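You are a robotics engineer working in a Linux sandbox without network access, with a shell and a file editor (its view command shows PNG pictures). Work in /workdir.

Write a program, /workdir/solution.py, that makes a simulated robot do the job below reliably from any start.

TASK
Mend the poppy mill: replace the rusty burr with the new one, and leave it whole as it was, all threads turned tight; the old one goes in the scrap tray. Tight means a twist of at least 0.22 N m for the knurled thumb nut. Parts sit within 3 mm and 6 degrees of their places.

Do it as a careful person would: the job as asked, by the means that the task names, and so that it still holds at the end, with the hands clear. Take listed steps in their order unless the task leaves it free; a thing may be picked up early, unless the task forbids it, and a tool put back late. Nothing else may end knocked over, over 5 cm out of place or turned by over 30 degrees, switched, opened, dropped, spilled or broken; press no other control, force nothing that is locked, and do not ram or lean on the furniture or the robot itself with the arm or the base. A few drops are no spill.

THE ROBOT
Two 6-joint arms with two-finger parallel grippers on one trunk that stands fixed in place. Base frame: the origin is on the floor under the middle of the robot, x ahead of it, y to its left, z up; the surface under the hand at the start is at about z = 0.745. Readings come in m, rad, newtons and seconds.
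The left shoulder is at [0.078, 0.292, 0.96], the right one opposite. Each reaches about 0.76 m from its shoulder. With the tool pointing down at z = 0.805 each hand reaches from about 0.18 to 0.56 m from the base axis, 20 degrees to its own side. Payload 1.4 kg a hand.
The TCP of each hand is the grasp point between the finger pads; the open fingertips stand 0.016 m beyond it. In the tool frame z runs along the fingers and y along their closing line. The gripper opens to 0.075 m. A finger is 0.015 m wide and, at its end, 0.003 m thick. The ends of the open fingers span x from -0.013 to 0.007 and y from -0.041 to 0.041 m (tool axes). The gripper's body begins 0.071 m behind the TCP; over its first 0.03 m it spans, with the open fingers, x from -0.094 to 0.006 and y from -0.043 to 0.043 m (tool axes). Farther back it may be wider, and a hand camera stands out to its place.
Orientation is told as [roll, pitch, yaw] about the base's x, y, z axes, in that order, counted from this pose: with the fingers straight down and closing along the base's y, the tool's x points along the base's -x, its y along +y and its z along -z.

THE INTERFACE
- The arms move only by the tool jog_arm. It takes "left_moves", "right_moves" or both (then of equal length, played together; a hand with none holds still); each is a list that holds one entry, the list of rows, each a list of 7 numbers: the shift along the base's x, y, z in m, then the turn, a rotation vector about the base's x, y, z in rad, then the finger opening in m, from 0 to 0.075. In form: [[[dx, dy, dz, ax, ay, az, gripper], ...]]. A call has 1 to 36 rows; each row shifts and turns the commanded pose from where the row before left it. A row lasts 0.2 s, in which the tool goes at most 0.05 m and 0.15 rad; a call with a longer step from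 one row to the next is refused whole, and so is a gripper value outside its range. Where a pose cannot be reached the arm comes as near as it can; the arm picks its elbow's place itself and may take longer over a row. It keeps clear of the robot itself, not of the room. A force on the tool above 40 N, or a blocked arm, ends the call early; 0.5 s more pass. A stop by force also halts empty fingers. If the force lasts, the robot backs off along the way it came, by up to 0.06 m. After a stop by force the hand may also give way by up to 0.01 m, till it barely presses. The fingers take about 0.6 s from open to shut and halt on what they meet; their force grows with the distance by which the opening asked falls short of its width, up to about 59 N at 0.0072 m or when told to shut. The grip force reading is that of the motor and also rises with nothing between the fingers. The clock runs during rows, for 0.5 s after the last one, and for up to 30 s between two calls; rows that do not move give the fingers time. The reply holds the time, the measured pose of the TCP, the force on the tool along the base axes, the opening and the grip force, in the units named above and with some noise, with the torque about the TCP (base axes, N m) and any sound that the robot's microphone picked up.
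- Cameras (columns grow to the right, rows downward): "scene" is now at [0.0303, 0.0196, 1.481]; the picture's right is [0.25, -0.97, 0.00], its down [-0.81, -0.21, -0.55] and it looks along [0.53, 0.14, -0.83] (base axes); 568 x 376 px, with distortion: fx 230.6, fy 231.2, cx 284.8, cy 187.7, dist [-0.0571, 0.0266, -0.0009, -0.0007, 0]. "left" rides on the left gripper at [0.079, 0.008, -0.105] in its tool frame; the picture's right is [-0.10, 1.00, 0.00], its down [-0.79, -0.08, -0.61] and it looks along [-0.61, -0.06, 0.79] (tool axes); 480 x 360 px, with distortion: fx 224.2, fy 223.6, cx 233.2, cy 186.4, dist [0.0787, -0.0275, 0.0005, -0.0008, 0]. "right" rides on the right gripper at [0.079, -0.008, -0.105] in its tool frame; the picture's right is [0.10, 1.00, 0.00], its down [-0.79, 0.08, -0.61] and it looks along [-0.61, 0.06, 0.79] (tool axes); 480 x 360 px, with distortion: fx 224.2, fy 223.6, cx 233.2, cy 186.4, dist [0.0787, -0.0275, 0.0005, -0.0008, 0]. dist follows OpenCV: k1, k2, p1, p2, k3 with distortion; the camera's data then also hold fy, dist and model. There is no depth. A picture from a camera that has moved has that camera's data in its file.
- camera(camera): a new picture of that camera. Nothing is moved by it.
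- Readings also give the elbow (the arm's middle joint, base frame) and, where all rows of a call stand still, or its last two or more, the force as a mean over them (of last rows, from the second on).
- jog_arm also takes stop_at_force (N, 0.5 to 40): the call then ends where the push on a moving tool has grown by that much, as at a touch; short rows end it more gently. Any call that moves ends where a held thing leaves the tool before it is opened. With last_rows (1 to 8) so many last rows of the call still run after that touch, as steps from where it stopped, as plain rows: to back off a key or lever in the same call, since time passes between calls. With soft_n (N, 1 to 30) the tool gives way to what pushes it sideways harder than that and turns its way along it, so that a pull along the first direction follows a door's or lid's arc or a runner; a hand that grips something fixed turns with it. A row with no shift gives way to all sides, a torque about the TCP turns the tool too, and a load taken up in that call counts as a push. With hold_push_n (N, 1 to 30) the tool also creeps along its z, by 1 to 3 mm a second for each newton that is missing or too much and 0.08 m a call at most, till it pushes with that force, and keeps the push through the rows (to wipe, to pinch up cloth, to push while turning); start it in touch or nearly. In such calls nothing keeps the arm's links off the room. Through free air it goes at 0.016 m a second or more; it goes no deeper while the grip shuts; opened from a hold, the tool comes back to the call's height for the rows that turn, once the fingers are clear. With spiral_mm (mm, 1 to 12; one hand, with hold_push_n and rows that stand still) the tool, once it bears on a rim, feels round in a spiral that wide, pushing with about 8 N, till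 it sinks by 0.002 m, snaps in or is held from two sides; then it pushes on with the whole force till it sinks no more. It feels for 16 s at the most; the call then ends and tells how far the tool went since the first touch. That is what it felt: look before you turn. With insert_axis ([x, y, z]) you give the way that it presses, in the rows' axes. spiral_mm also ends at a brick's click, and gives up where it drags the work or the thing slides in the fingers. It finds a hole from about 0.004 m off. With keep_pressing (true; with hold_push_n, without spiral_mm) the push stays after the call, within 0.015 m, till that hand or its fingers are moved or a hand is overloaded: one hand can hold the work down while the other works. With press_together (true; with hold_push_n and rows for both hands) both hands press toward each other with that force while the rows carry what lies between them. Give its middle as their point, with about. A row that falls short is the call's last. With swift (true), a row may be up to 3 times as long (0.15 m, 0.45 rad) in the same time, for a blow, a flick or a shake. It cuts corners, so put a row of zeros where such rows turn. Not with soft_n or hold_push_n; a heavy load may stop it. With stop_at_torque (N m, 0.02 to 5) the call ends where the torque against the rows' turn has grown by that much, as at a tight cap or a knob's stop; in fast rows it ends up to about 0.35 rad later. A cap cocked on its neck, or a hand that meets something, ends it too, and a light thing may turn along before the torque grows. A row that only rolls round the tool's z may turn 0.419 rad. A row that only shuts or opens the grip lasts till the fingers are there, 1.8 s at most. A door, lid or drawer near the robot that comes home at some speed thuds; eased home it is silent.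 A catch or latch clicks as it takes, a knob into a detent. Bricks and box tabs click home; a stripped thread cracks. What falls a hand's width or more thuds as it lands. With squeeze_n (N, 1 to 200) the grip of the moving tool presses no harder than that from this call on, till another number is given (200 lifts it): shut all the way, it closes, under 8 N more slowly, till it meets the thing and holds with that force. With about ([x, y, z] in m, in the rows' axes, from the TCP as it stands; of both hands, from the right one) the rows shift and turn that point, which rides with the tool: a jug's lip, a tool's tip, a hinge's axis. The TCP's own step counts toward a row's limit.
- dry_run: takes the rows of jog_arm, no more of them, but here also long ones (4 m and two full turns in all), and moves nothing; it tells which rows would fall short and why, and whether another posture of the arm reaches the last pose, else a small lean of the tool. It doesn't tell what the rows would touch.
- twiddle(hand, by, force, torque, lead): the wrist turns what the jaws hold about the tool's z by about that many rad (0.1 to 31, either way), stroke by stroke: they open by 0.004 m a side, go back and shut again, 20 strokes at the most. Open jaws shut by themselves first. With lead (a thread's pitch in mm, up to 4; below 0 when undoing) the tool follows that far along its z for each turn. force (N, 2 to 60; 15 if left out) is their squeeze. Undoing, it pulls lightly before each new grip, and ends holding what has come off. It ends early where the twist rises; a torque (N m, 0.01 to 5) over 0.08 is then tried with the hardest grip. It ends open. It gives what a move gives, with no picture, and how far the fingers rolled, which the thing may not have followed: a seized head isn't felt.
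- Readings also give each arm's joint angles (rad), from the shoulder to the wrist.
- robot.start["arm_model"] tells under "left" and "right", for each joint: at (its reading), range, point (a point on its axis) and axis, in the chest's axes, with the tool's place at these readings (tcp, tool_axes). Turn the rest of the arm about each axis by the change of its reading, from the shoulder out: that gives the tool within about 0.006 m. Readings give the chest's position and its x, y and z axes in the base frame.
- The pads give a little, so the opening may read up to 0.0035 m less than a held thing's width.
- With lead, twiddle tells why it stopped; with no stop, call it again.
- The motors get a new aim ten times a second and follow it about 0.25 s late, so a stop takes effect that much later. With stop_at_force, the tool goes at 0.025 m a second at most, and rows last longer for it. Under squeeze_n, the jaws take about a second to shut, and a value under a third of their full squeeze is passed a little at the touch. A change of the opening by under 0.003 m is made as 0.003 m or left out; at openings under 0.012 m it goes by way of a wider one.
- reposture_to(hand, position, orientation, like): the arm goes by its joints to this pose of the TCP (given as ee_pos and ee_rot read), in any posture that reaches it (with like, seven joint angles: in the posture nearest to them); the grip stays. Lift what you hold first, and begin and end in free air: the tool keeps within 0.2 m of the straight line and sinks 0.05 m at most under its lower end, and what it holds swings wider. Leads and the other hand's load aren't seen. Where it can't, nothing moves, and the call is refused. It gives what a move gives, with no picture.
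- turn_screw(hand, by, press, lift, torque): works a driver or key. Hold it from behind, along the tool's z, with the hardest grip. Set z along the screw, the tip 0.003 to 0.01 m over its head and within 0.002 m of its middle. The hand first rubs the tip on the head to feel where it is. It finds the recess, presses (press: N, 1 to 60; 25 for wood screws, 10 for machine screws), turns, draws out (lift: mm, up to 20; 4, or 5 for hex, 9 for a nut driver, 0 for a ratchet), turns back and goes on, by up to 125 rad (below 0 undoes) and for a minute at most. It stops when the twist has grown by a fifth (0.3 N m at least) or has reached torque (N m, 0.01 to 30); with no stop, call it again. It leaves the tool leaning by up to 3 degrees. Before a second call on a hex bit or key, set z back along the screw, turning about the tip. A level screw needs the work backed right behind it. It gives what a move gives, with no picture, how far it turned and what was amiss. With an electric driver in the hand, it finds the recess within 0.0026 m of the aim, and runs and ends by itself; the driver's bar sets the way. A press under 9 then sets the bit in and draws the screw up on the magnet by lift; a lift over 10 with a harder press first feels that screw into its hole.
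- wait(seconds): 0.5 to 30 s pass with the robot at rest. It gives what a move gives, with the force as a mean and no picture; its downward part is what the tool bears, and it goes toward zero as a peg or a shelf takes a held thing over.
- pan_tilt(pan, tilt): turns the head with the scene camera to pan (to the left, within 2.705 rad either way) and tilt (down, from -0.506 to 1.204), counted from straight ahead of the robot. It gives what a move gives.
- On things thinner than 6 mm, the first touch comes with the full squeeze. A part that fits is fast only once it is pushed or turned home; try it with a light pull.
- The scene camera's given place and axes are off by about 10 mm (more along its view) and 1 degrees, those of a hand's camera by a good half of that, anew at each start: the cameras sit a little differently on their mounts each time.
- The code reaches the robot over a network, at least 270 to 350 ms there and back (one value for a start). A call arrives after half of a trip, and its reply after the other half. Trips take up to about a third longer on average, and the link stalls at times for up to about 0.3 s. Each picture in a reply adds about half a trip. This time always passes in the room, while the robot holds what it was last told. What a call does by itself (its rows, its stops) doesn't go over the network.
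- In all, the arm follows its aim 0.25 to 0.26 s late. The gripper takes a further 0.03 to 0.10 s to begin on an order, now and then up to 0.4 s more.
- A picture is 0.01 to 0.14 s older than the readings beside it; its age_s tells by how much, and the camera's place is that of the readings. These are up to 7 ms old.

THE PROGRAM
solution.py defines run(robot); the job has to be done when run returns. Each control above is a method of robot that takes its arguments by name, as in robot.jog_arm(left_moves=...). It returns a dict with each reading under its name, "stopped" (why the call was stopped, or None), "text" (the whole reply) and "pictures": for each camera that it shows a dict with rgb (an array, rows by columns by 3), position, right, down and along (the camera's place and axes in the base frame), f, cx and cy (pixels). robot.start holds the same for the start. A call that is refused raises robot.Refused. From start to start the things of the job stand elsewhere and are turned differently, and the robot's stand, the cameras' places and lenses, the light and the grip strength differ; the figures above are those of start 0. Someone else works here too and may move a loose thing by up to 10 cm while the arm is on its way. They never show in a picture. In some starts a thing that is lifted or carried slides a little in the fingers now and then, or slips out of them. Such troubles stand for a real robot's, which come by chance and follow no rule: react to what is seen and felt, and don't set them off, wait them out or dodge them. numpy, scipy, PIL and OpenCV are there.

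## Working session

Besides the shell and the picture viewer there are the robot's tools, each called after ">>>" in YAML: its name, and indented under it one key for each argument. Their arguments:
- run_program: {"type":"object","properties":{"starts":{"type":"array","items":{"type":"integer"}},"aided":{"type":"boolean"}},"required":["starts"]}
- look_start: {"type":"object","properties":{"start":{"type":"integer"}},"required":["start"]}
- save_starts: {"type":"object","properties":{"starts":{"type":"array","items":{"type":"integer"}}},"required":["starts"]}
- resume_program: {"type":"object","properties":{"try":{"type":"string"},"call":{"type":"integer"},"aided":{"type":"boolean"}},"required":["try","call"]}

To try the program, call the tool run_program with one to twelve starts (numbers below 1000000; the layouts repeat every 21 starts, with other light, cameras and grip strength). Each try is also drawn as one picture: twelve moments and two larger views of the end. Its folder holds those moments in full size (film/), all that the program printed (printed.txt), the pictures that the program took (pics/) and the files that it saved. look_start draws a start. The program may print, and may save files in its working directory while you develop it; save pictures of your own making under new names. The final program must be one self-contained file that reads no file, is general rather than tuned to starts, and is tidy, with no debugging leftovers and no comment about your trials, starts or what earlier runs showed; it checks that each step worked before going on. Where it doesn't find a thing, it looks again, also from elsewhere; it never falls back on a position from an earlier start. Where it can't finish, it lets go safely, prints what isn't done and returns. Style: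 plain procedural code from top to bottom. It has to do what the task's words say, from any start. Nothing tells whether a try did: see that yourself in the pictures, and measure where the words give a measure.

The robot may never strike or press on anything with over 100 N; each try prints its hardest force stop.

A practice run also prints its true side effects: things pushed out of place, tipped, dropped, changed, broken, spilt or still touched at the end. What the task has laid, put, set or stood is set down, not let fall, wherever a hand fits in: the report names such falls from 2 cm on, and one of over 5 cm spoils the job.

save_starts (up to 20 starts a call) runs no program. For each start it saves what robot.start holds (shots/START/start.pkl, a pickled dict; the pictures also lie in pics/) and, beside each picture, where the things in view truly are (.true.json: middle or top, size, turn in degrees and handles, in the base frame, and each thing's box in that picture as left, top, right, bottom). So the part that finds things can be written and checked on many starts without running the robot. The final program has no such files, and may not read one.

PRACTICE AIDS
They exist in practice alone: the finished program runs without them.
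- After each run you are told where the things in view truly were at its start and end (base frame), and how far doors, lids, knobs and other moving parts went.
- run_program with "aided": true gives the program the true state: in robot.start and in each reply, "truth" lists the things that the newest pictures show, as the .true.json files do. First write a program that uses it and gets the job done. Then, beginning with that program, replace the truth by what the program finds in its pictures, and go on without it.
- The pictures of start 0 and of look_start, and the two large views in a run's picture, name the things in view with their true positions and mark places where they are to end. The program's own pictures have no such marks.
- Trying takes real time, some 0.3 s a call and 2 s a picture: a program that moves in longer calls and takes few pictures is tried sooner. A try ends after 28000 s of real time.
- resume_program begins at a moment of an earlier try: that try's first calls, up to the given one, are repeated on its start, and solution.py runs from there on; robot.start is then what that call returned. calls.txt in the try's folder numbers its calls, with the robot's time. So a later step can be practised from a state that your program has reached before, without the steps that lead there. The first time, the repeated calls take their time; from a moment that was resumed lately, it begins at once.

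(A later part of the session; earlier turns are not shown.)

View /workdir/start0/pics/000_scene.png

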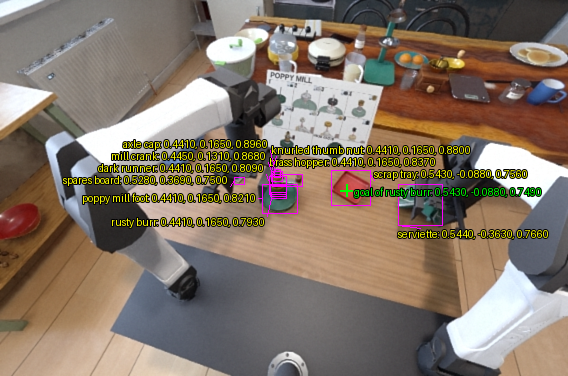

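```bash
cd /workdir; ls runs/009_start0/*.png runs/010_start0/*.png runs/014_start0/*.png runs/016_start0/*.png | tr '\n' ' '; python mont.py v/a.png 4 1 runs/021_start0/{r0,r1,r2,r4,b0,b1,b2,b4}.png runs/020_start0/{h0,h1,h2,h3}.png; python mont.py v/b.png 4 1 runs/019_start0/{nut_up,nut_down,nut_lies,tip1,tip2,collar_grip,collar_up,collar_lies,crank0}.png runs/021_start0/{hopper_down,hopper_lies,runner_lies}.png
```

```text
runs/009_start0/c0.png runs/009_start0/c1.png runs/009_start0/c166.png runs/009_start0/c170.png runs/009_start0/c175.png runs/009_start0/c182.png runs/009_start0/c190.png runs/009_start0/film.png runs/010_start0/cap0.png runs/010_start0/cap1.png runs/010_start0/film.png runs/010_start0/n0.png runs/010_start0/n1.png runs/010_start0/n2.png runs/010_start0/n3.png runs/010_start0/n4.png runs/010_start0/n5.png runs/014_start0/film.png runs/014_start0/s0.png runs/014_start0/s1.png runs/014_start0/s2.png runs/014_start0/s3.png runs/014_start0/s4.png runs/016_start0/film.png runs/016_start0/r0.png runs/016_start0/r1.png runs/016_start0/r2.png runs/016_start0/r3.png runs/016_start0/r4.png runs/016_start0/r5.png runs/016_start0/r6.png 
```

View /workdir/v/a.png

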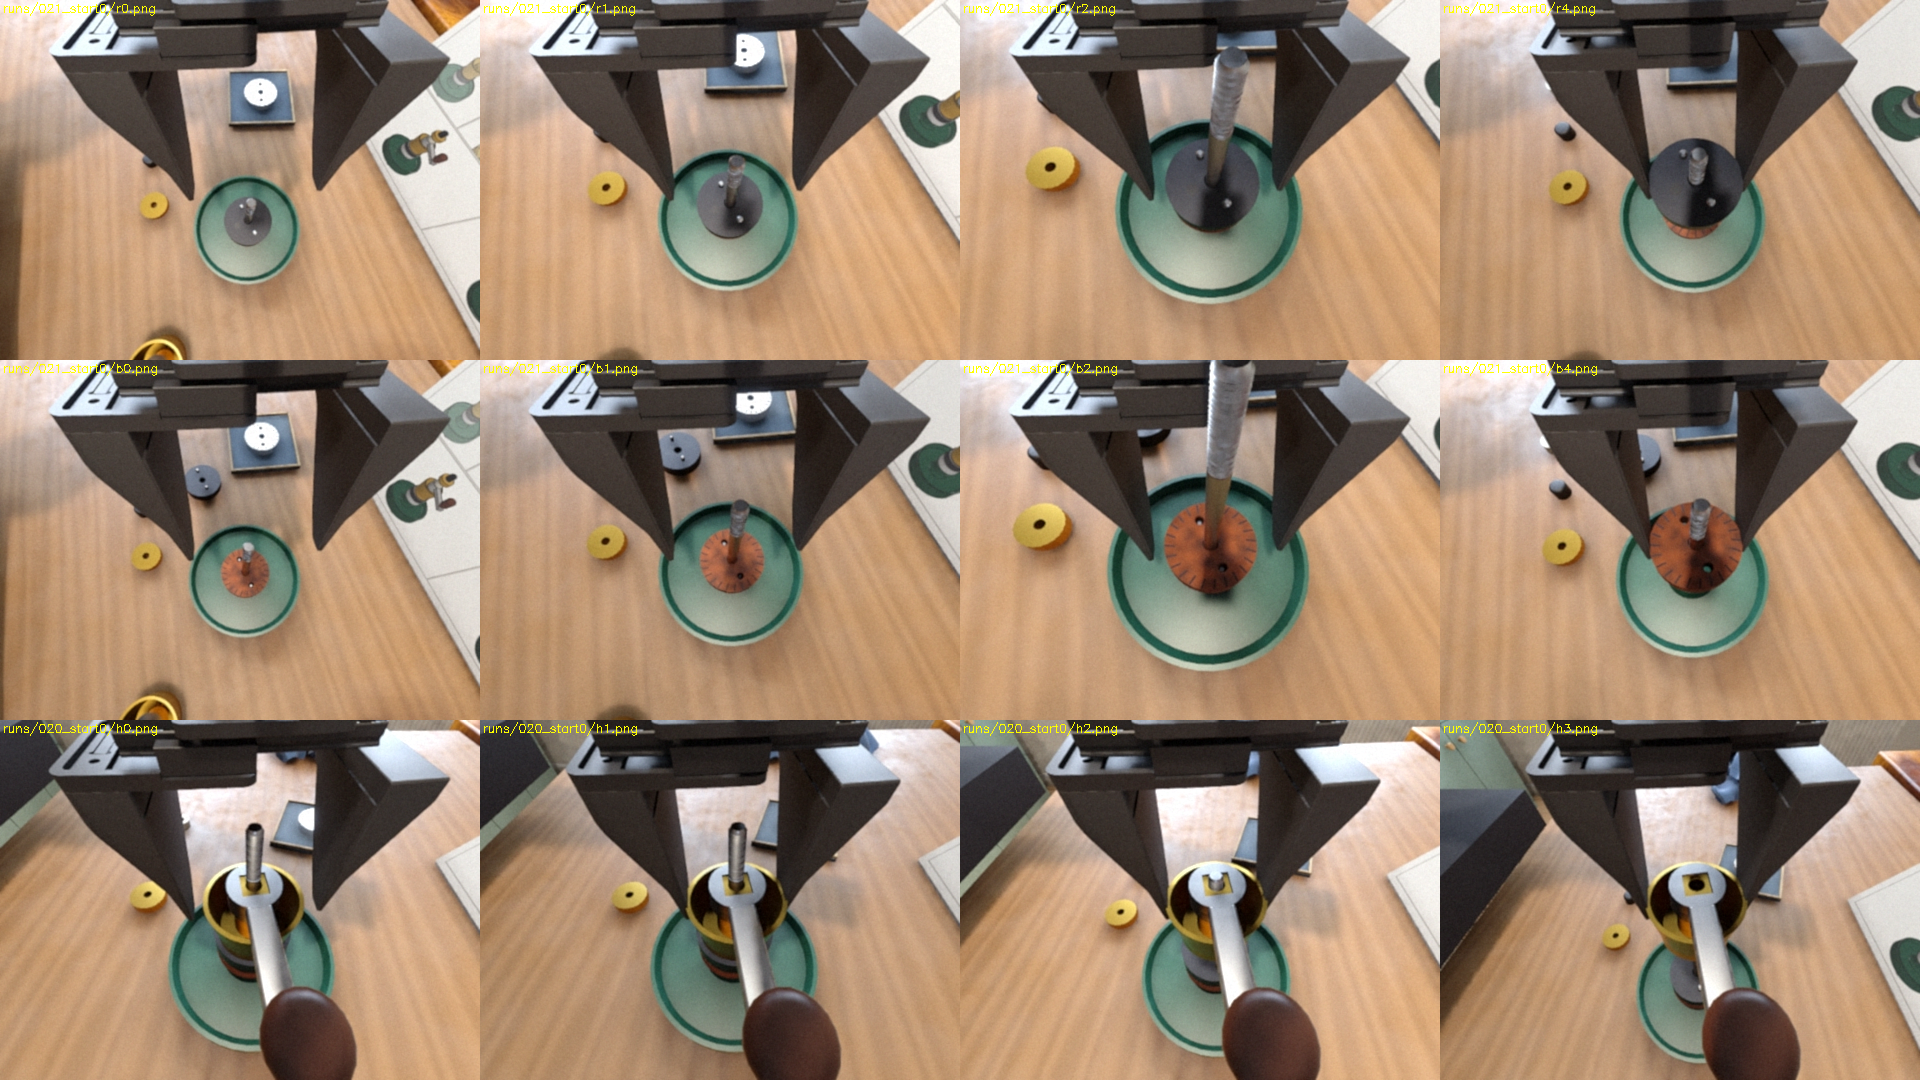

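View /workdir/v/b.png

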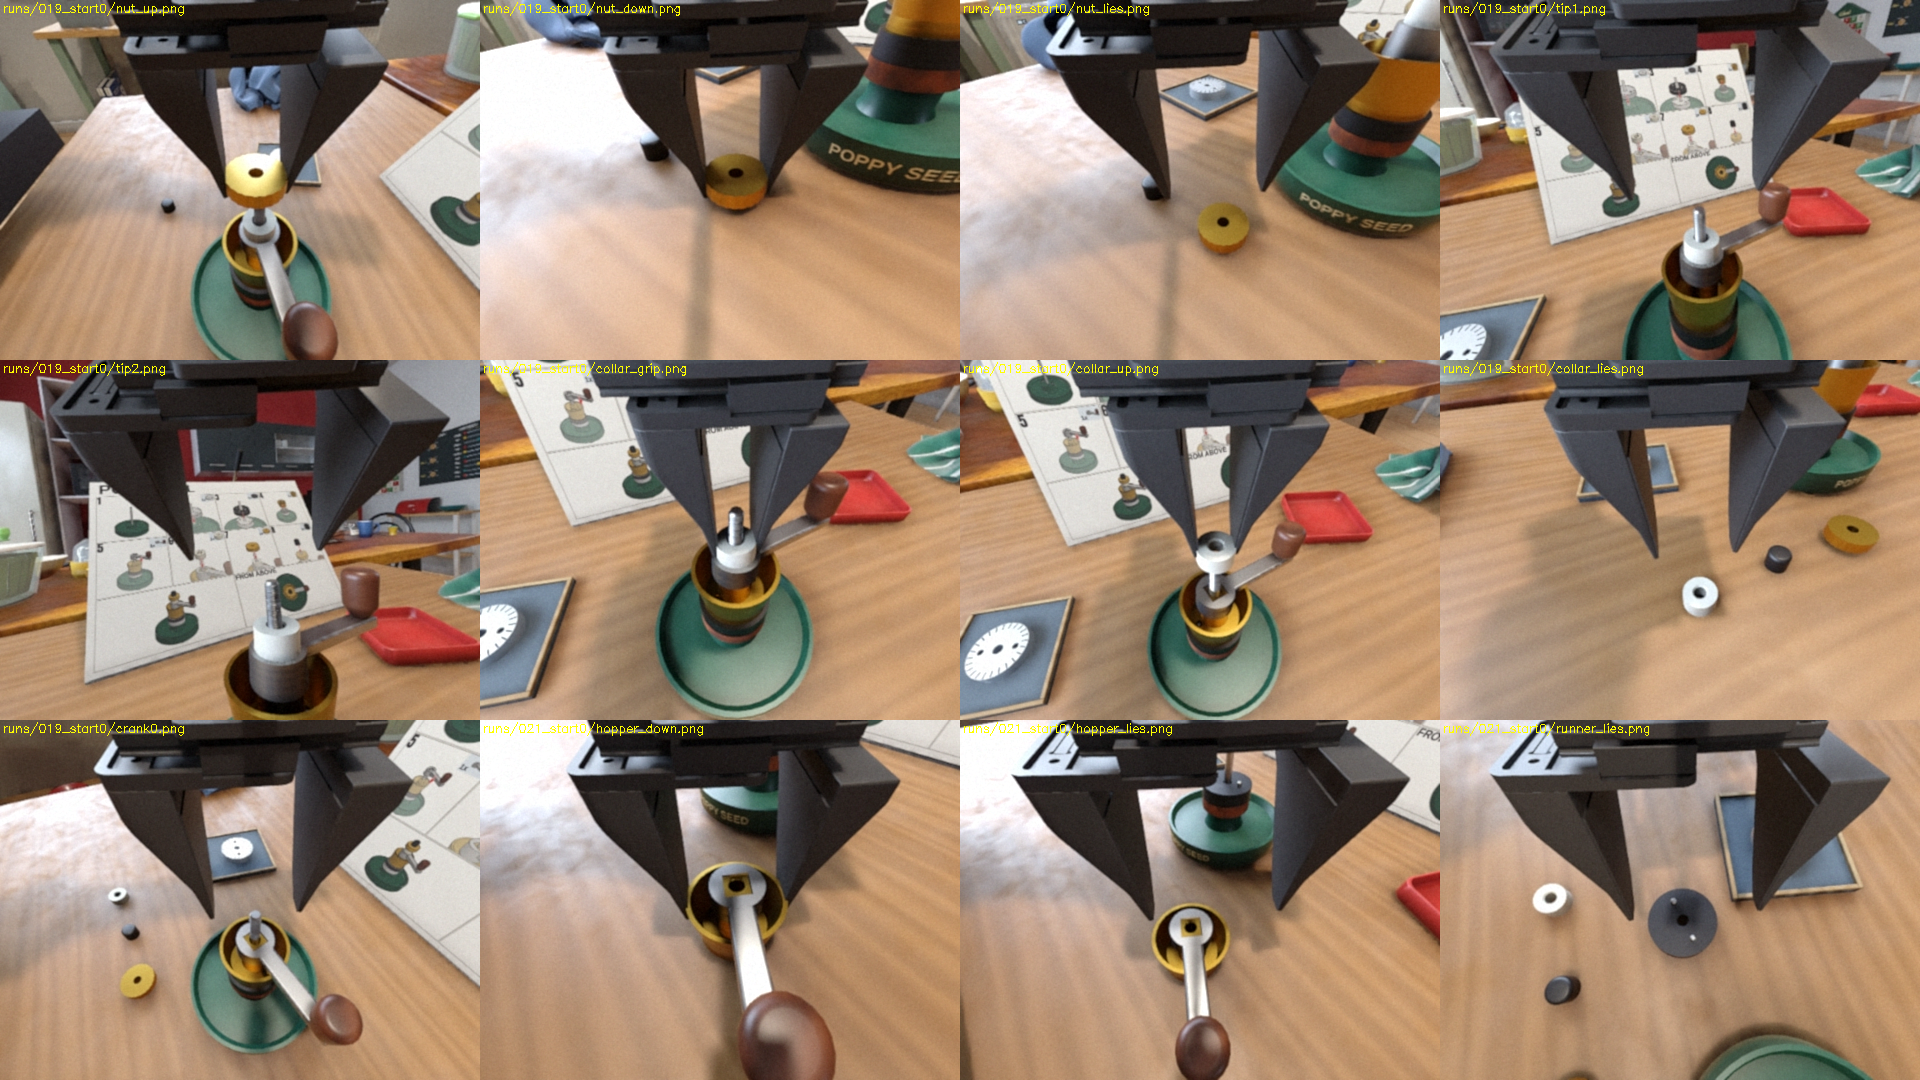

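```bash
cd /workdir; grep -l spiral runs/*/solution.py; head -c 900 runs/021_start0/calls.txt; echo; tail -n 3 runs/021_start0/calls.txt | cut -c1-300; ls runs/021_start0/pics | head -5; cat runs/021_start0/pics/$(ls runs/021_start0/pics | grep json | head -1); echo; cat runs/020_start0/solution.py; cut -c1-200 runs/020_start0/log.txt | head -50
```

```text
1 2.3 s jog_arm
2 4.2 s jog_arm
3 5.2 s jog_arm
4 7.8 s jog_arm
5 10.4 s jog_arm
6 12.7 s jog_arm
7 14.9 s jog_arm
8 15.2 s camera
9 17.6 s jog_arm
10 17.9 s camera
11 19.4 s jog_arm
12 21.6 s jog_arm
13 23.8 s jog_arm
14 24.2 s camera
15 26.2 s jog_arm
16 27.2 s jog_arm
17 28.2 s jog_arm
18 29.3 s jog_arm
19 30.4 s jog_arm
20 30.7 s camera
21 32.2 s wait
22 34.2 s jog_arm
23 35.2 s jog_arm
24 38.5 s jog_arm
25 38.9 s camera
26 42.3 s jog_arm
27 45.8 s jog_arm
28 46.1 s camera
29 49.8 s jog_arm
30 53.2 s jog_arm
31 53.6 s camera
32 57.2 s jog_arm
33 60.7 s jog_arm
34 61.0 s camera
35 64.7 s jog_arm
36 68.1 s jog_arm
37 68.4 s camera
38 72.1 s jog_arm
39 75.6 s jog_arm
40 76.0 s camera
41 79.6 s jog_arm
42 83.1 s jog_arm
43 83.4 s camera
44 87.1 s jog_arm
45 90.7 s jog_arm
46 91.1 s camera
47 94.7 s jog_arm
48 96.0 s wait
49 99.5 s jog_arm
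50 103.0 s jog_arm
51 106.5 s jog_arm
52 110.1 s 
188 311.4 s jog_arm
189 311.7 s camera
190 313.2 s wait
172_left.json
172_left.png
175_left.json
175_left.png
179_left.json
{"position": [0.446, 0.082, 0.9571], "right": [-0.9963, -0.0764, -0.039], "down": [-0.0843, 0.7846, 0.6142], "along": [-0.0164, 0.6153, -0.7882], "f": 224.2, "cx": 233.2, "cy": 186.4, "fy": 223.6, "dist": [0.0787, -0.0275, 0.0005, -0.0008, 0], "model": "radial", "age_s": 0.027}
import sys
sys.path.insert(0,'/workdir')
from mot import *
def put(L,name,xy,zg,R,g,top=172):
    go(L,tcp(xy,top,R),R); go(L,tcp(xy,zg+14,R),R); go(L,tcp(xy,zg-2,R),R,step=.004,learn=False,tag='down'); truth(snap('left',name+'_down'),name)
    grip(L,g); go(L,L['p']+[0,0,.04],R); truth(snap('left',name+'_lies'),name,'crank'); go(L,tcp(xy,top,R),R)
def run(robot):
    L,Rr=restore(robot,'019_start0/crank2')
    M=np.array([0.441,0.165]); b=-0.34
    R=pose(b+1.5,0.0)
    go(L,tcp(M,140,R),R,step=.008,tol=.0007); truth(snap('left','k0'),'crank')
    go(L,tcp(M,111,R),R,step=.004,learn=False,tag='crank in'); truth(snap('left','k1'),'crank')
    grip(L,.05); go(L,tcp(M,125,R),R,g=.075); truth(snap('left','k2'),'crank')
    R=pose(np.radians(98),-0.0)
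    go(L,tcp(M,125,R),R); go(L,tcp(M,99,R),R,step=.008,tol=.0007); snap('left','h0')
    checkpoint('hopper')
    grip(L,0); truth(snap('left','h1'),'hopper','crank')
    go(L,tcp(M,140,R),R,step=.008,learn=False,tag='hopper up'); truth(snap('left','h2'),'crank','hopper','runner')
    go(L,tcp(M,195,R),R,step=.008,learn=False,tag='hopper up'); truth(snap('left','h3'),'crank','hopper','runner')
    put(L,'hopper',[.31,.05],31,R,.075,195)
    R=pose(b+1.7,-0.3)
    go(L,tcp(M,195,R),R); snap('left','r0');  go(L,tcp(M,120,R),R,step=.015); snap('left','r1')
    go(L,tcp(M,63,R),R,step=.008,tol=.0007); snap('left','r2')
    checkpoint('runner')
 [3,3] t=222.4 p=[441.1 165.2 895.1] rpy=[ 0.  -0.2 66.5] F=[ 2.7 -0.3 -2.3] w=0.0288 gf=58.9
     truth mill crank [446. 131. 895.] -83.0 3 [0.868, 0.922]
crank in [1,0] t=225.6 p=[439.9 165.  866.3] rpy=[ 0.3  0.  66.6] F=[ 2.7 -0.2  5.2] w=0.0288 gf=58.7
     truth mill crank [445. 131. 868.] -83.0 3 [0.841, 0.894]
 t=227.4 p=[437.4 164.5 864.6] rpy=[ 0.7  0.3 66.4] F=[-1.2  0.4  2.4] w=0.0498 gf=0.0
 [1,0] t=228.6 p=[439.7 167.7 881.1] rpy=[ 0.8 -0.1 66.4] F=[ 0.6 -0.6 -1.7] w=0.0747 gf=0.0
     truth mill crank [449. 131. 868.] -78.0 2 [0.841, 0.894]
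 [1,0] t=231.4 p=[442.  164.5 877.9] rpy=[-0.2  0.1 98. ] F=[ 5.7 -1.   0. ] w=0.0747 gf=0.1
 [1,0] t=233.0 p=[441.2 165.5 853.8] rpy=[-0.3  0.1 98.2] F=[-0.6  0.   2.5] w=0.0747 gf=0.1
CHECKPOINT hopper 134
 t=236.7 p=[439.6 165.9 853. ] rpy=[ 0.1 -0.1 98.2] F=[-3.   1.5  3.7] w=0.055 gf=58.9
     truth brass hopper [442. 164. 837.] -79.0 0 [0.813, 0.86]
     truth mill crank [449. 131. 868.] -79.0 3 [0.841, 0.894]
hopper up [1,0] t=239.4 p=[439.2 166.  884.6] rpy=[ 1.2 -0.5 98.1] F=[ 1.1 -0.3 -7.7] w=0.055 gf=59.0
     truth dark runner [441. 165. 809.] -80.0 0 [0.799, 0.819]
     truth brass hopper [441. 165. 866.] -79.0 1 [0.842, 0.891]
     truth mill crank [449. 131. 897.] -79.0 3 [0.869, 0.924]
hopper up [1,0] t=242.8 p=[439.6 166.6 938.9] rpy=[ 1.6 -0.9 98.1] F=[ 0.5  0.5 -6.5] w=0.055 gf=58.8
     truth dark runner [441. 165. 809.] -80.0 0 [0.799, 0.819]
     truth brass hopper [440. 166. 921.] -79.0 2 [0.896, 0.945]
     truth mill crank [448. 132. 951.] -79.0 4 [0.923, 0.979]
```

```bash
cd /workdir; cat runs/016_start0/solution.py; cat runs/010_start0/solution.py | head -40; python - <<'E'
import pickle,numpy as np
s=pickle.load(open('shots/0/start.pkl','rb'))
print(s.keys()); print(s['arm_model']['left']); print({k:(v if k!='rgb' else v.shape) for k,v in s['pictures']['scene'].items()})
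E
cat shots/0/pics/000_scene.true.json | head -c 1500
```

```text
import sys
sys.path.insert(0,'/workdir')
from mot import *
def tcp(xy,z,R): return np.r_[xy,.745+z/1000]-R@[0,0,.010]
def run(robot):
    L,Rr=restore(robot,'014_start0/nut4')
    M=np.array([0.441,0.165]); b=-0.34; lean=0.18
    R=pose(b+1.85,lean)
    def rel(n):
        r=snap('left',n)
        for t in r['truth']:
            if 'nut' in t['name']: log('   in tool',(t['centre']-L['p'])@L['Rt']*1000,t['tilt'])
    rel('r0')
    go(L,tcp(M,172,R),R,step=.005,learn=False,tag='nut up'); rel('r1')
    R=pose(b+1,lean); xy=[.33,.23]
    go(L,tcp(xy,172,R),R,tag='over'); rel('r2')
    for k,z in enumerate((130,90,50,20)): go(L,tcp(xy,z,R),R,step=.015,tag='dn'); rel(f'r{k+3}')
import sys
sys.path.insert(0,'/workdir')
from mot import *
def run(robot):
    L,Rr=init(robot); L['cal']=CAL0; read(robot.start)
    M=np.array([0.441,0.165]); R=pose(-0.3)
    P=lambda z,dx=0,dy=0:np.r_[M+[dx,dy],0.745+z/1000]
    go(L,P(195),R,g=0.04,tag='above')
    go(L,P(162),R,tol=.0007,tag='d2',step=.01)
    grip(L,0,'grip',squeeze_n=20)
    go(L,P(195),R,tag='lift',step=.005,learn=False)
    go(L,[.33,.30,.94],R); go(L,[.33,.30,.775],R); truth(snap('left','cap0'),'cap')
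    go(L,[.33,.30,.760],R,step=.003,learn=False,tag='down'); truth(snap('left','cap1'),'cap')
    grip(L,0.04); go(L,[.33,.30,.94],R); 
    go(L,P(185),R,g=0.05); truth(snap('left','n0'),'cap','nut')
    go(L,P(147),R,tol=.0007,tag='nut',step=.01); snap('left','n1')
    checkpoint('nut')
    for k in range(4):
        r=read(S['robot'].twiddle(hand='left',by=-6.0,force=30,lead=-1.25)); log(r['stopped'],extra(r)); status(L)
        truth(snap('left',f'n{k+2}'),'foot','nut','crank')
dict_keys(['stopped', 'text', 'time_s', 'left_ee_pos', 'left_ee_rot', 'left_wrist_force', 'left_ft_torque', 'left_width', 'left_grasp_force', 'left_joint angles', 'left_elbow', 'right_ee_pos', 'right_ee_rot', 'right_wrist_force', 'right_ft_torque', 'right_width', 'right_grasp_force', 'right_joint angles', 'right_elbow', 'chest position', 'chest axes', 'head pan, tilt', 'pictures', 'arm_model'])
{'at': [0.40719, 0.05672, 0.0, 1.60256, 1.4748, 1.55945, 0.40631], 'range': [[-2.58309, 3.01942], [-1.53589, 2.05949], [0.0, 0.0], [0.03491, 3.05433], [-1.53589, 1.53589], [0.03491, 3.10669], [-2.05949, 2.05949]], 'point': [[0.06, 0.3, -0.0409], [0.0784, 0.2921, 0.0], [0.0784, 0.2921, 0.0], [0.0921, 0.2861, 0.2636], [0.3211, 0.1874, 0.3017], [0.3578, 0.1715, 0.228], [0.3217, 0.1867, 0.1924]], 'axis': [[0.0, 0.0, -1.0], [0.396, 0.9182, 0.0], [0.0, 0.0, 0.0], [0.396, 0.9182, 0.0], [0.396, 0.9182, 0.0], [0.9182, -0.396, 0.0075], [-0.0024, 0.0133, 0.9999]], 'slides': [False, False, False, False, False, False, False], 'tcp': [0.278, 0.185, 0.0613], 'tool_axes': [[-1.0, 0.0009, -0.0024], [0.001, 0.9999, -0.0133], [0.0024, -0.0133, -0.9999]]}
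{'position': array([0.0303, 0.0196, 1.481 ]), 'right': array([ 0.2487, -0.9686,  0.    ]), 'down': array([-0.8085, -0.2076, -0.5507]), 'along': array([ 0.5334,  0.1369, -0.8347]), 'f': 230.6, 'cx': 284.8, 'cy': 187.7, 'fy': 231.2, 'dist': array([-0.0571,  0.0266, -0.0009, -0.0007,  0.    ]), 'model': 'radial', 'age_s': 0.017, 'rgb': (376, 568, 3)}
{"time_s": 0.0, "things": [{"name": "poppy mill foot", "centre": [0.441, 0.165, 0.821], "size": [0.136, 0.136, 0.152], "yaw": -83.0, "tilt": 0, "foot_top_z": [0.745, 0.897], "box": [262, 184, 297, 213]}, {"name": "new burr", "centre": [0.528, 0.369, 0.757], "size": [0.054, 0.054, 0.012], "yaw": -105.0, "tilt": 0, "foot_top_z": [0.751, 0.763]}, {"name": "dark runner", "centre": [0.441, 0.165, 0.809], "size": [0.054, 0.051, 0.02], "yaw": -83.0, "tilt": 0, "foot_top_z": [0.799, 0.819], "box": [270, 185, 286, 196]}, {"name": "brass hopper", "centre": [0.441, 0.165, 0.837], "size": [0.058, 0.055, 0.047], "yaw": -83.0, "tilt": 0, "foot_top_z": [0.813, 0.86], "box": [269, 176, 286, 194]}, {"name": "mill crank", "centre": [0.445, 0.131, 0.868], "size": [0.097, 0.03, 0.049], "yaw": -83.0, "tilt": 0, "foot_top_z": [0.844, 0.893], "box": [272, 174, 302, 186]}, {"name": "thrust collar", "centre": [0.441, 0.165, 0.867], "size": [0.024, 0.024, 0.012], "yaw": -83.0, "tilt": 0, "foot_top_z": [0.861, 0.873]}, {"name": "knurled thumb nut", "centre": [0.441, 0.165, 0.88], "size": [0.036, 0.034, 0.014], "yaw": -83.0, "tilt": 0, "foot_top_z": [0.873, 0.887], "box": [271, 171, 282, 181]}, {"name": "axle cap", "centre": [0.441, 0.165, 0.896], "size": [0.018, 0.018, 0.016], "yaw": -83.0, "tilt": 0, "foot_top_z": [0.888, 0.904], "box": [274, 169, 280, 177]}, {"name": "rusty burr", "centre": [0.441, 0.165, 0.793], "size": [0.054, 0.054, 0.012], "yaw": -83.0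, "tilt": 0, "foot_top_z": [0.787, 0.799], "b
```

```bash
cd /workdir; cat > lay.py <<'E'
import json,glob,pickle,numpy as np
LAY={}
for s in range(20):
    T={}
    for f in glob.glob(f'/workdir/shots/{s}/pics/*.true.json'):
        for t in json.load(open(f))['things']: T[t['name']]=t
    LAY[s]=T
if __name__=='__main__':
    for s,T in LAY.items():
        st=pickle.load(open(f'shots/{s}/start.pkl','rb'))
        g=lambda n:(np.round(np.array(T[n]['centre'][:2])*1000).astype(int).tolist(),int(T[n]['yaw'])) if n in T else None
        d=None
        if 'spares board' in T and 'new burr' in T:
            a=np.radians(T['spares board']['yaw']); v=np.array(T['new burr']['centre'][:2])-T['spares board']['centre'][:2]; d=np.round([1000*(v@[np.cos(a),np.sin(a)]),1000*(v@[-np.sin(a),np.cos(a)])]).tolist()
        print(s,g('poppy mill foot'),g('new burr'),d,T.get('spares board',{}).get('size'),g('scrap tray'),np.round(st['left_ee_pos'],2),np.round(st['right_ee_pos'],2),np.round(st['chest position'],3))
    print({n for T in LAY.values() for n in T})
E
python lay.py
```

```text
0 ([441, 165], -83) ([528, 369], -105) [0.0, 0.0] [0.11, 0.11, 0.01] ([543, -88], -113) [0.28 0.18 1.02] [ 0.4  -0.3   0.88] [0.   0.   0.96]
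1 ([456, 171], -109) ([500, 398], -30) [-23.0, -23.0] [0.11, 0.11, 0.01] ([504, -92], -102) [0.32 0.23 1.02] [ 0.4  -0.3   0.88] [-0.    0.    0.96]
2 ([309, 133], -77) ([524, 298], -91) [0.0, 0.0] [0.11, 0.11, 0.01] ([498, -144], -95) [0.27 0.19 1.02] [ 0.4  -0.3   0.88] [ 0.   -0.    0.96]
3 ([486, 230], -114) ([553, 460], 147) [-24.0, 19.0] [0.11, 0.11, 0.01] ([496, -53], -81) [0.3  0.25 1.02] [ 0.4  -0.3   0.88] [-0.   -0.    0.96]
4 ([456, 70], -70) ([541, 294], -143) [6.0, 21.0] [0.11, 0.11, 0.01] ([506, -124], -77) [0.25 0.47 1.02] [ 0.26 -0.09  1.02] [ 0.   -0.    0.96]
5 ([504, 134], -103) ([534, 310], -107) [0.0, 0.0] [0.11, 0.11, 0.01] ([536, -87], -65) [0.29 0.17 1.02] [ 0.27 -0.07  1.02] [-0.    0.    0.96]
6 ([473, 162], -121) ([507, 335], 135) None None ([501, -65], -74) [0.22 0.51 1.02] [ 0.26 -0.06  1.02] [-0.    0.    0.96]
7 ([380, 61], -102) ([552, 265], 34) [-4.0, 24.0] [0.11, 0.11, 0.01] ([545, -127], -98) [0.29 0.17 1.02] [ 0.26 -0.09  1.02] [-0.   -0.    0.96]
8 ([450, 21], -88) ([527, 227], -109) [0.0, 0.0] [0.11, 0.11, 0.01] ([526, -201], -115) [0.27 0.45 1.02] [ 0.3  -0.15  1.02] [ 0.   -0.    0.96]
9 ([469, 48], -73) ([520, 298], -109) [0.0, 0.0] [0.11, 0.11, 0.01] ([564, -206], -71) [0.26 0.46 1.02] [ 0.3  -0.16  1.02] [-0.   -0.    0.96]
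10 ([479, 128], -87) ([593, 325], -95) None None None [0.24 0.49 1.02] [ 0.26 -0.09  1.02] [0.   0.   0.96]
11 ([453, 112], -26) ([549, 317], -103) [0.0, 0.0] [0.11, 0.11, 0.01] ([582, -133], -67) [0.27 0.2  1.02] [ 0.26 -0.1   1.02] [-0.    0.    0.96]
12 ([440, -34], -52) ([540, 156], -119) [24.0, 17.0] [0.11, 0.11, 0.01] ([558, -236], -73) [0.27 0.07 1.02] [ 0.31 -0.24  1.02] [0.   0.   0.96]
13 ([439, 184], -108) ([601, 443], -92) [0.0, 0.0] [0.11, 0.11, 0.01] ([605, -48], -88) [0.3  0.3  1.02] [ 0.4  -0.3   0.88] [ 0.   -0.    0.96]
14 ([490, 184], -61) ([492, 394], -36) [-7.0, -25.0] [0.11, 0.11, 0.01] ([543, -52], -106) [0.32 0.28 1.02] [ 0.27 -0.06  1.02] [-0.    0.    0.96]
15 ([470, 65], -33) ([503, 317], 102) [21.0, -21.0] [0.11, 0.11, 0.01] ([544, -132], -89) [0.25 0.47 1.02] [ 0.26 -0.09  1.02] [-0.   -0.    0.96]
16 ([453, 112], -82) ([519, 317], 3) [12.0, 4.0] [0.11, 0.11, 0.01] ([500, -57], -77) [0.28 0.19 1.02] [ 0.4  -0.3   0.88] [-0.    0.    0.96]
17 ([522, 173], -101) ([563, 379], -42) [-4.0, -13.0] [0.11, 0.11, 0.01] ([564, -51], -115) [0.29 0.27 1.02] [ 0.4  -0.3   0.88] [ 0.   -0.    0.96]
18 ([442, 155], -100) ([526, 353], -96) [-23.0, 1.0] [0.11, 0.11, 0.01] ([510, -9], -84) [0.3  0.26 1.02] [ 0.4  -0.3   0.88] [-0.   -0.    0.96]
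19 ([466, 150], -126) None None [0.11, 0.11, 0.01] ([533, -72], -78) [0.27 0.2  1.02] [ 0.4  -0.3   0.88] [0.   0.   0.96]
{'axle cap', 'poppy mill foot', 'scrap', 'new burr', 'thrust collar', 'scrap tray', 'serviette', 'blue shorts', 'knurled thumb nut', 'brass hopper', 'spares board', 'mill crank', 'dark runner', 'rusty burr'}
```

```bash
cd /workdir; python - <<'E'
from lay import *
for s,T in LAY.items():
    print(s,[(n,T[n]['centre'],T[n]['size'],T[n].get('foot_top_z')) for n in T if n in('scrap',)],T.get('new burr',{}).get('tilt'),T.get('new burr',{}).get('foot_top_z'),[(n[:4],T[n]['centre'][:2],T[n]['size'][:2]) for n in T if n in('blue shorts','serviette')][:2])
E
python mont.py v/a.png 3 1 shots/{3,4,12,13,8,2}/pics/000_scene.png
```

```text
Traceback (most recent call last):
  File "<stdin>", line 3, in <module>
KeyError: 'centre'
```

View /workdir/v/a.png

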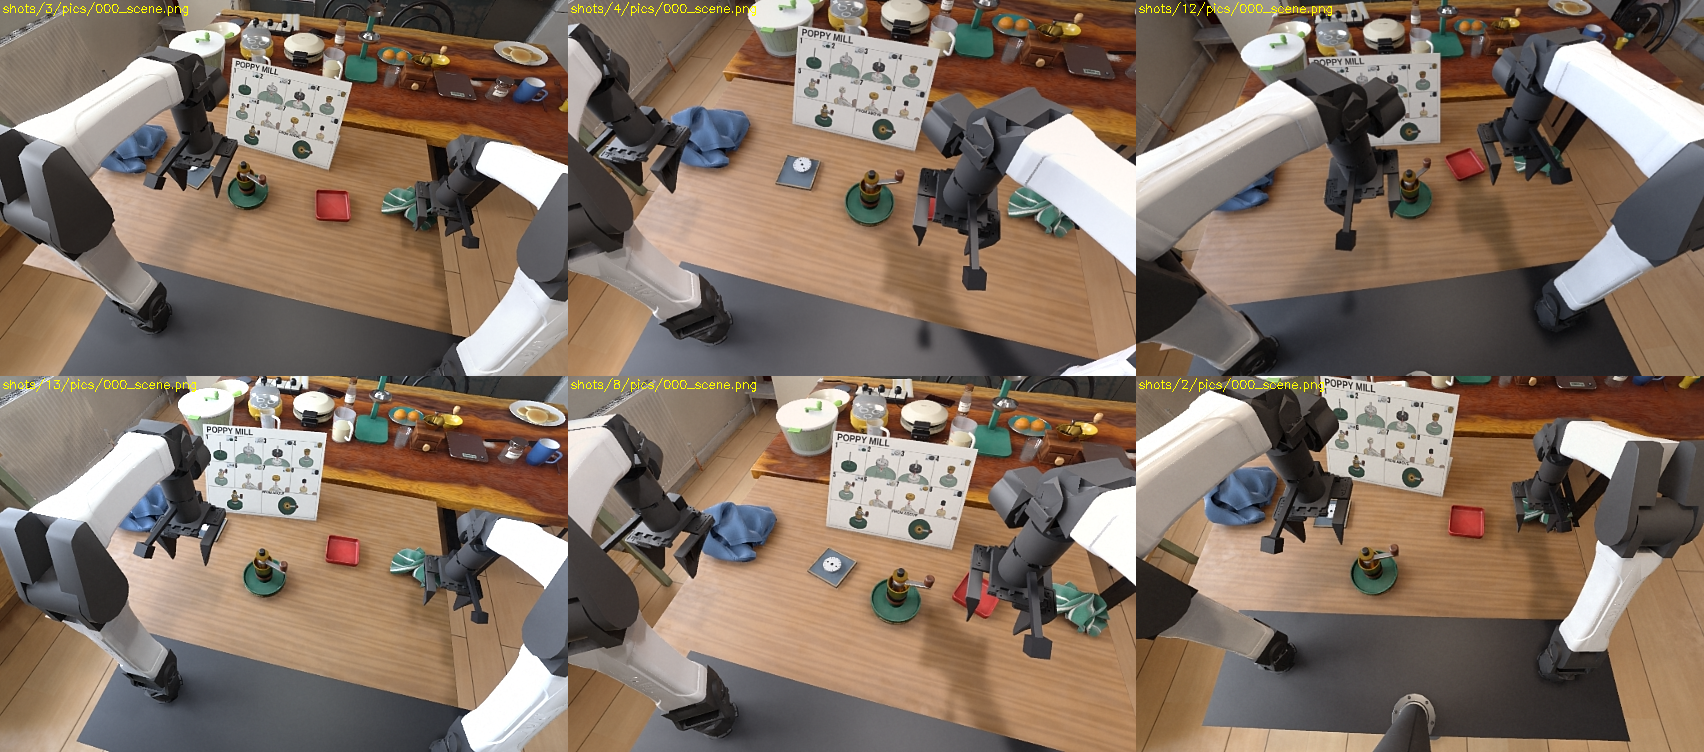

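```bash
cd /workdir; python - <<'E'
from lay import *
print([t for T in LAY.values() for n,t in T.items() if 'centre' not in t][:3])
print({(T['new burr'].get('tilt'),tuple(T['new burr'].get('foot_top_z'))) for T in LAY.values() if 'new burr' in T})
print([T[n]['size'] for T in list(LAY.values())[:4] for n in T if n in('blue shorts','serviette','scrap tray')])
from kin0 import *
import pickle
st=pickle.load(open('shots/0/start.pkl','rb'))
def pose(yaw,lean=0): return rot([0,0,yaw])@rot([0,-lean,0])@np.diag([-1.,1,-1])
a=arm(st,'left')
def rng(z,yaw,lean):
    ok=[]
    for r in np.arange(.15,.68,.005):
        R=pose(np.radians(yaw),np.radians(lean)); p=np.array([.06+r,.3,.745+z/1000])-R@[0,0,.01]
        q,o=ik(a,p,R,[0,.5,1.6,1.0,1.57,np.radians(yaw)])
        if o and (q>a['range'][:,0]+.09).all() and (q<a['range'][:,1]-.09).all(): ok.append(r)
    return (int(min(ok)*1000),int(max(ok)*1000)) if ok else None
for z in (10,60,140,172,195):
    for lean in (-17,0,15,30):
        print(z,lean,[rng(z,y,lean) for y in (0,45,75,90,110)])
E
```

```text
[{'name': 'scrap', 'top': [0.543, -0.088, 0.749], 'size': [0.104, 0.104], 'yaw': -113.0}, {'name': 'scrap', 'top': [0.504, -0.092, 0.749], 'size': [0.104, 0.104], 'yaw': -102.0}, {'name': 'scrap', 'top': [0.498, -0.144, 0.749], 'size': [0.104, 0.104], 'yaw': -95.0}]
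{(0, (0.751, 0.763))}Traceback (most recent call last):
  File "<stdin>", line 4, in <module>
KeyError: 'size'
```

```bash
cd /workdir; python - <<'E'
from lay import *
print([T[n] for T in list(LAY.values())[:2] for n in T if n in('blue shorts','serviette','scrap tray')])
from kin0 import *
import pickle
st=pickle.load(open('shots/0/start.pkl','rb'))
def pose(yaw,lean=0): return rot([0,0,yaw])@rot([0,-lean,0])@np.diag([-1.,1,-1])
a=arm(st,'left')
def rng(z,yaw,lean):
    ok=[]
    for r in np.arange(.15,.68,.005):
        R=pose(np.radians(yaw),np.radians(lean)); p=np.array([.06+r,.3,.745+z/1000])-R@[0,0,.01]
        q,o=ik(a,p,R,[0,.5,1.6,1.0,1.57,np.radians(yaw)])
        if o and (q>a['range'][:,0]+.09).all() and (q<a['range'][:,1]-.09).all(): ok.append(r)
    return (int(min(ok)*1000),int(max(ok)*1000)) if ok else None
for z in (10,60,140,172,195):
    for lean in (-17,0,15,30):
        print(z,lean,[rng(z,y,lean) for y in (0,45,75,90,110)])
E
```

```text
[{'name': 'serviette', 'centre': [0.544, -0.363, 0.766], 'corners': [[0.617, -0.308, 0.746], [0.504, -0.263, 0.758], [0.471, -0.401, 0.753], [0.545, -0.443, 0.761]], 'top_z': 0.809, 'own_corners': [[0.512, -0.341, 0.746], [0.521, -0.447, 0.746], [0.634, -0.363, 0.757], [0.534, -0.266, 0.746]], 'lies_open': 0.22, 'box': [-24, 209, 58, 260]}, {'name': 'scrap tray', 'centre': [0.543, -0.088, 0.756], 'size': [0.11, 0.11, 0.022], 'yaw': -113.0, 'tilt': 0, 'foot_top_z': [0.745, 0.767], 'box': [98, 200, 129, 230]}, {'name': 'serviette', 'centre': [0.544, -0.363, 0.766], 'corners': [[0.617, -0.308, 0.746], [0.504, -0.263, 0.758], [0.471, -0.401, 0.753], [0.545, -0.443, 0.761]], 'top_z': 0.809, 'own_corners': [[0.512, -0.341, 0.746], [0.521, -0.447, 0.746], [0.634, -0.363, 0.757], [0.534, -0.266, 0.746]], 'lies_open': 0.22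, 'box': [-24, 190, 32, 235]}, {'name': 'scrap tray', 'centre': [0.504, -0.092, 0.756], 'size': [0.11, 0.11, 0.022], 'yaw': -102.0, 'tilt': 0, 'foot_top_z': [0.745, 0.767], 'box': [47, 159, 124, 209]}]
10 -17 [(150, 405), (150, 440), (150, 490), (150, 520), (150, 560)]
10 0 [(150, 490), (150, 500), (150, 520), (150, 530), (150, 545)]
10 15 [(150, 555), (150, 550), (150, 535), (150, 530), (150, 520)]
10 30 [(210, 620), (175, 595), (150, 550), (150, 525), None]
60 -17 [(150, 385), (150, 425), (150, 480), (150, 515), (150, 555)]
60 0 [(150, 480), (150, 490), (150, 510), (150, 520), (150, 535)]
60 15 [(150, 545), (150, 540), (150, 530), (150, 520), (150, 510)]
60 30 [(175, 615), (150, 585), (150, 545), (150, 515), None]
140 -17 [(150, 325), (150, 370), (150, 440), (150, 480), (150, 535)]
140 0 [(150, 445), (150, 455), (150, 475), (150, 485), (150, 500)]
140 15 [(150, 525), (150, 515), (150, 500), (150, 485), (150, 460)]
140 30 [(150, 595), (150, 565), (150, 515), (150, 475), None]
172 -17 [(150, 280), (150, 330), (150, 410), (150, 455), (150, 515)]
172 0 [(150, 420), (150, 430), (150, 450), (150, 460), (150, 475)]
172 15 [(150, 510), (150, 500), (150, 475), (150, 455), (150, 425)]
172 30 [(150, 580), (150, 555), (150, 495), (150, 440), None]
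195 -17 [(150, 230), (150, 285), (150, 375), (150, 430), (150, 495)]
195 0 [(150, 395), (150, 405), (150, 425), (150, 435), (150, 450)]
195 15 [(150, 500), (150, 485), (150, 455), (150, 430), (150, 390)]
195 30 [(150, 570), (150, 545), (150, 480), (155, 410), None]
```

```bash
cd /workdir; python cal2.py 2>&1 | tail -n 16 | grep -A1 "^[07] [13]"; python - <<'E'
from vis0 import *
from mont import mont
ims=[]
for s in (0,2,3,4,8,12,13,17):
    pic=pickle.load(open(f'shots/{s}/start.pkl','rb'))['pictures']['scene']
    X,Y=np.meshgrid(np.arange(.8,.05,-.003),np.arange(.8,-.6,-.003),indexing='ij')
    uv=project(lens(pic),(np.dstack([X,Y,0*X+.745])-pic['position'])@axes(pic))
    im=sample(pic['rgb'],uv)[:,:,::-1].copy()
    for x in (.2,.3,.4): im[int((.8-x)/.003),::4]=(255,255,0)
    for y in (-.3,0,.3,.6): im[::4,int((.8-y)/.003)]=(255,255,0)
    ims.append(im)
mont(ims,'v/a.png',4,1)
print(pickle.load(open('cal1.pkl','rb'))[0]); print(pickle.load(open('fing.pkl','rb'))[0])
st=pickle.load(open('shots/0/start.pkl','rb')); print(st['arm_model']['right']['axis'],st['arm_model']['right']['range'])
E
```

```text
0 1 mad [0.84 1.38 0.66 0.28 0.24] 
   dq [-1.03 -5.02  3.81  0.88 -1.54 -1.92] [13.26 -4.83  1.42] g [-0.    0.13 -0.04  0.24  0.17  0.    0.    0.01  0.07  0.19  0.09 -0.  ] bl [0. 0. 0. 0. 0. 0.] [0. 0. 0.] [0. 0. 0.]
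--
0 3 mad [0.25 0.52 0.37 0.12 0.1 ] 
   dq [-0.7  -1.77  1.37  1.31 -1.4  -1.79] [ 9.5  -1.33  2.99] g [-0.    0.06  0.01  0.06  0.03  0.02 -0.    0.06  0.04  0.04 -0.03 -0.02] bl [-0.16 -0.08  0.   -0.03 -0.07 -0.09] [ 1.47  0.18 -1.83] [ 0.28 -0.27  0.56]
--
7 1 mad [0.63 0.76 0.39 0.11 0.24] 
   dq [-0.06 -3.68  2.44 -1.72 -0.14  0.86] [-0.8  -2.67 -1.09] g [ 0.    0.09 -0.04  0.22  0.44  0.02  0.   -0.02  0.17  0.09  0.44 -0.02] bl [0. 0. 0. 0. 0. 0.] [0. 0. 0.] [0. 0. 0.]
--
7 3 mad [0.54 0.94 0.38 0.1  0.14] 
   dq [ 0.05 -2.95  1.83 -1.51  0.01  0.37] [-0.97 -2.03 -2.48] g [-0.    0.08 -0.03  0.12  0.05  0.01 -0.    0.04  0.09 -0.   -0.04 -0.01] bl [ 0.   -0.08 -0.05 -0.02 -0.05  0.01] [ 1.06 -0.33 -1.4 ] [ 0.29  0.07 -0.1 ]
{'fr': 68, 'fz': np.float64(29.391982860166863), 'fp': np.float64(0.7685983536774093), 'fb': np.float64(5.793291251206917), 'fq': np.float64(4.222156975007161), 'br': np.float64(26.989979150894047), 'b0': 42, 'b1': np.float64(54.05004306772765), 'hr': np.float64(29.225836662660036), 'h1': np.float64(104.9422916750158), 'hp': np.float64(1.0092935094300337), 'hi': np.float64(26.2), 'hb': np.float64(24.049938973931766), 'nr': np.float64(18.12845205375339), 'n0': np.float64(132.2755718397362), 'n1': 142, 'cr': np.float64(8.712432440191854), 'c1': np.float64(158.8374961418707), 'cp': np.float64(1.7780864542683568), 'lr': np.float64(12.35946825119648)}
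[[-0.0559  0.0024 -0.0421]
 [-0.0345  0.001  -0.0174]
 [-0.0152  0.0001  0.006 ]
 [-0.0048  0.      0.016 ]
 [ 0.006   0.      0.016 ]
 [ 0.006   0.0026  0.016 ]
 [ 0.0073  0.0065 -0.012 ]
 [ 0.0078  0.0155 -0.035 ]
 [ 0.0081  0.0206 -0.048 ]]
[[0.0, 0.0, 1.0], [-0.0048, 1.0, 0.0], [0.0, 0.0, 0.0], [-0.0048, 1.0, 0.0], [-0.0048, 1.0, 0.0], [-1.0, -0.0048, -0.0051], [0.0051, 0.0083, -1.0]] [[-2.58309, 3.01942], [-1.53589, 2.05949], [0.0, 0.0], [0.03491, 3.05433], [-1.53589, 1.53589], [0.03491, 3.10669], [-2.05949, 2.05949]]
```

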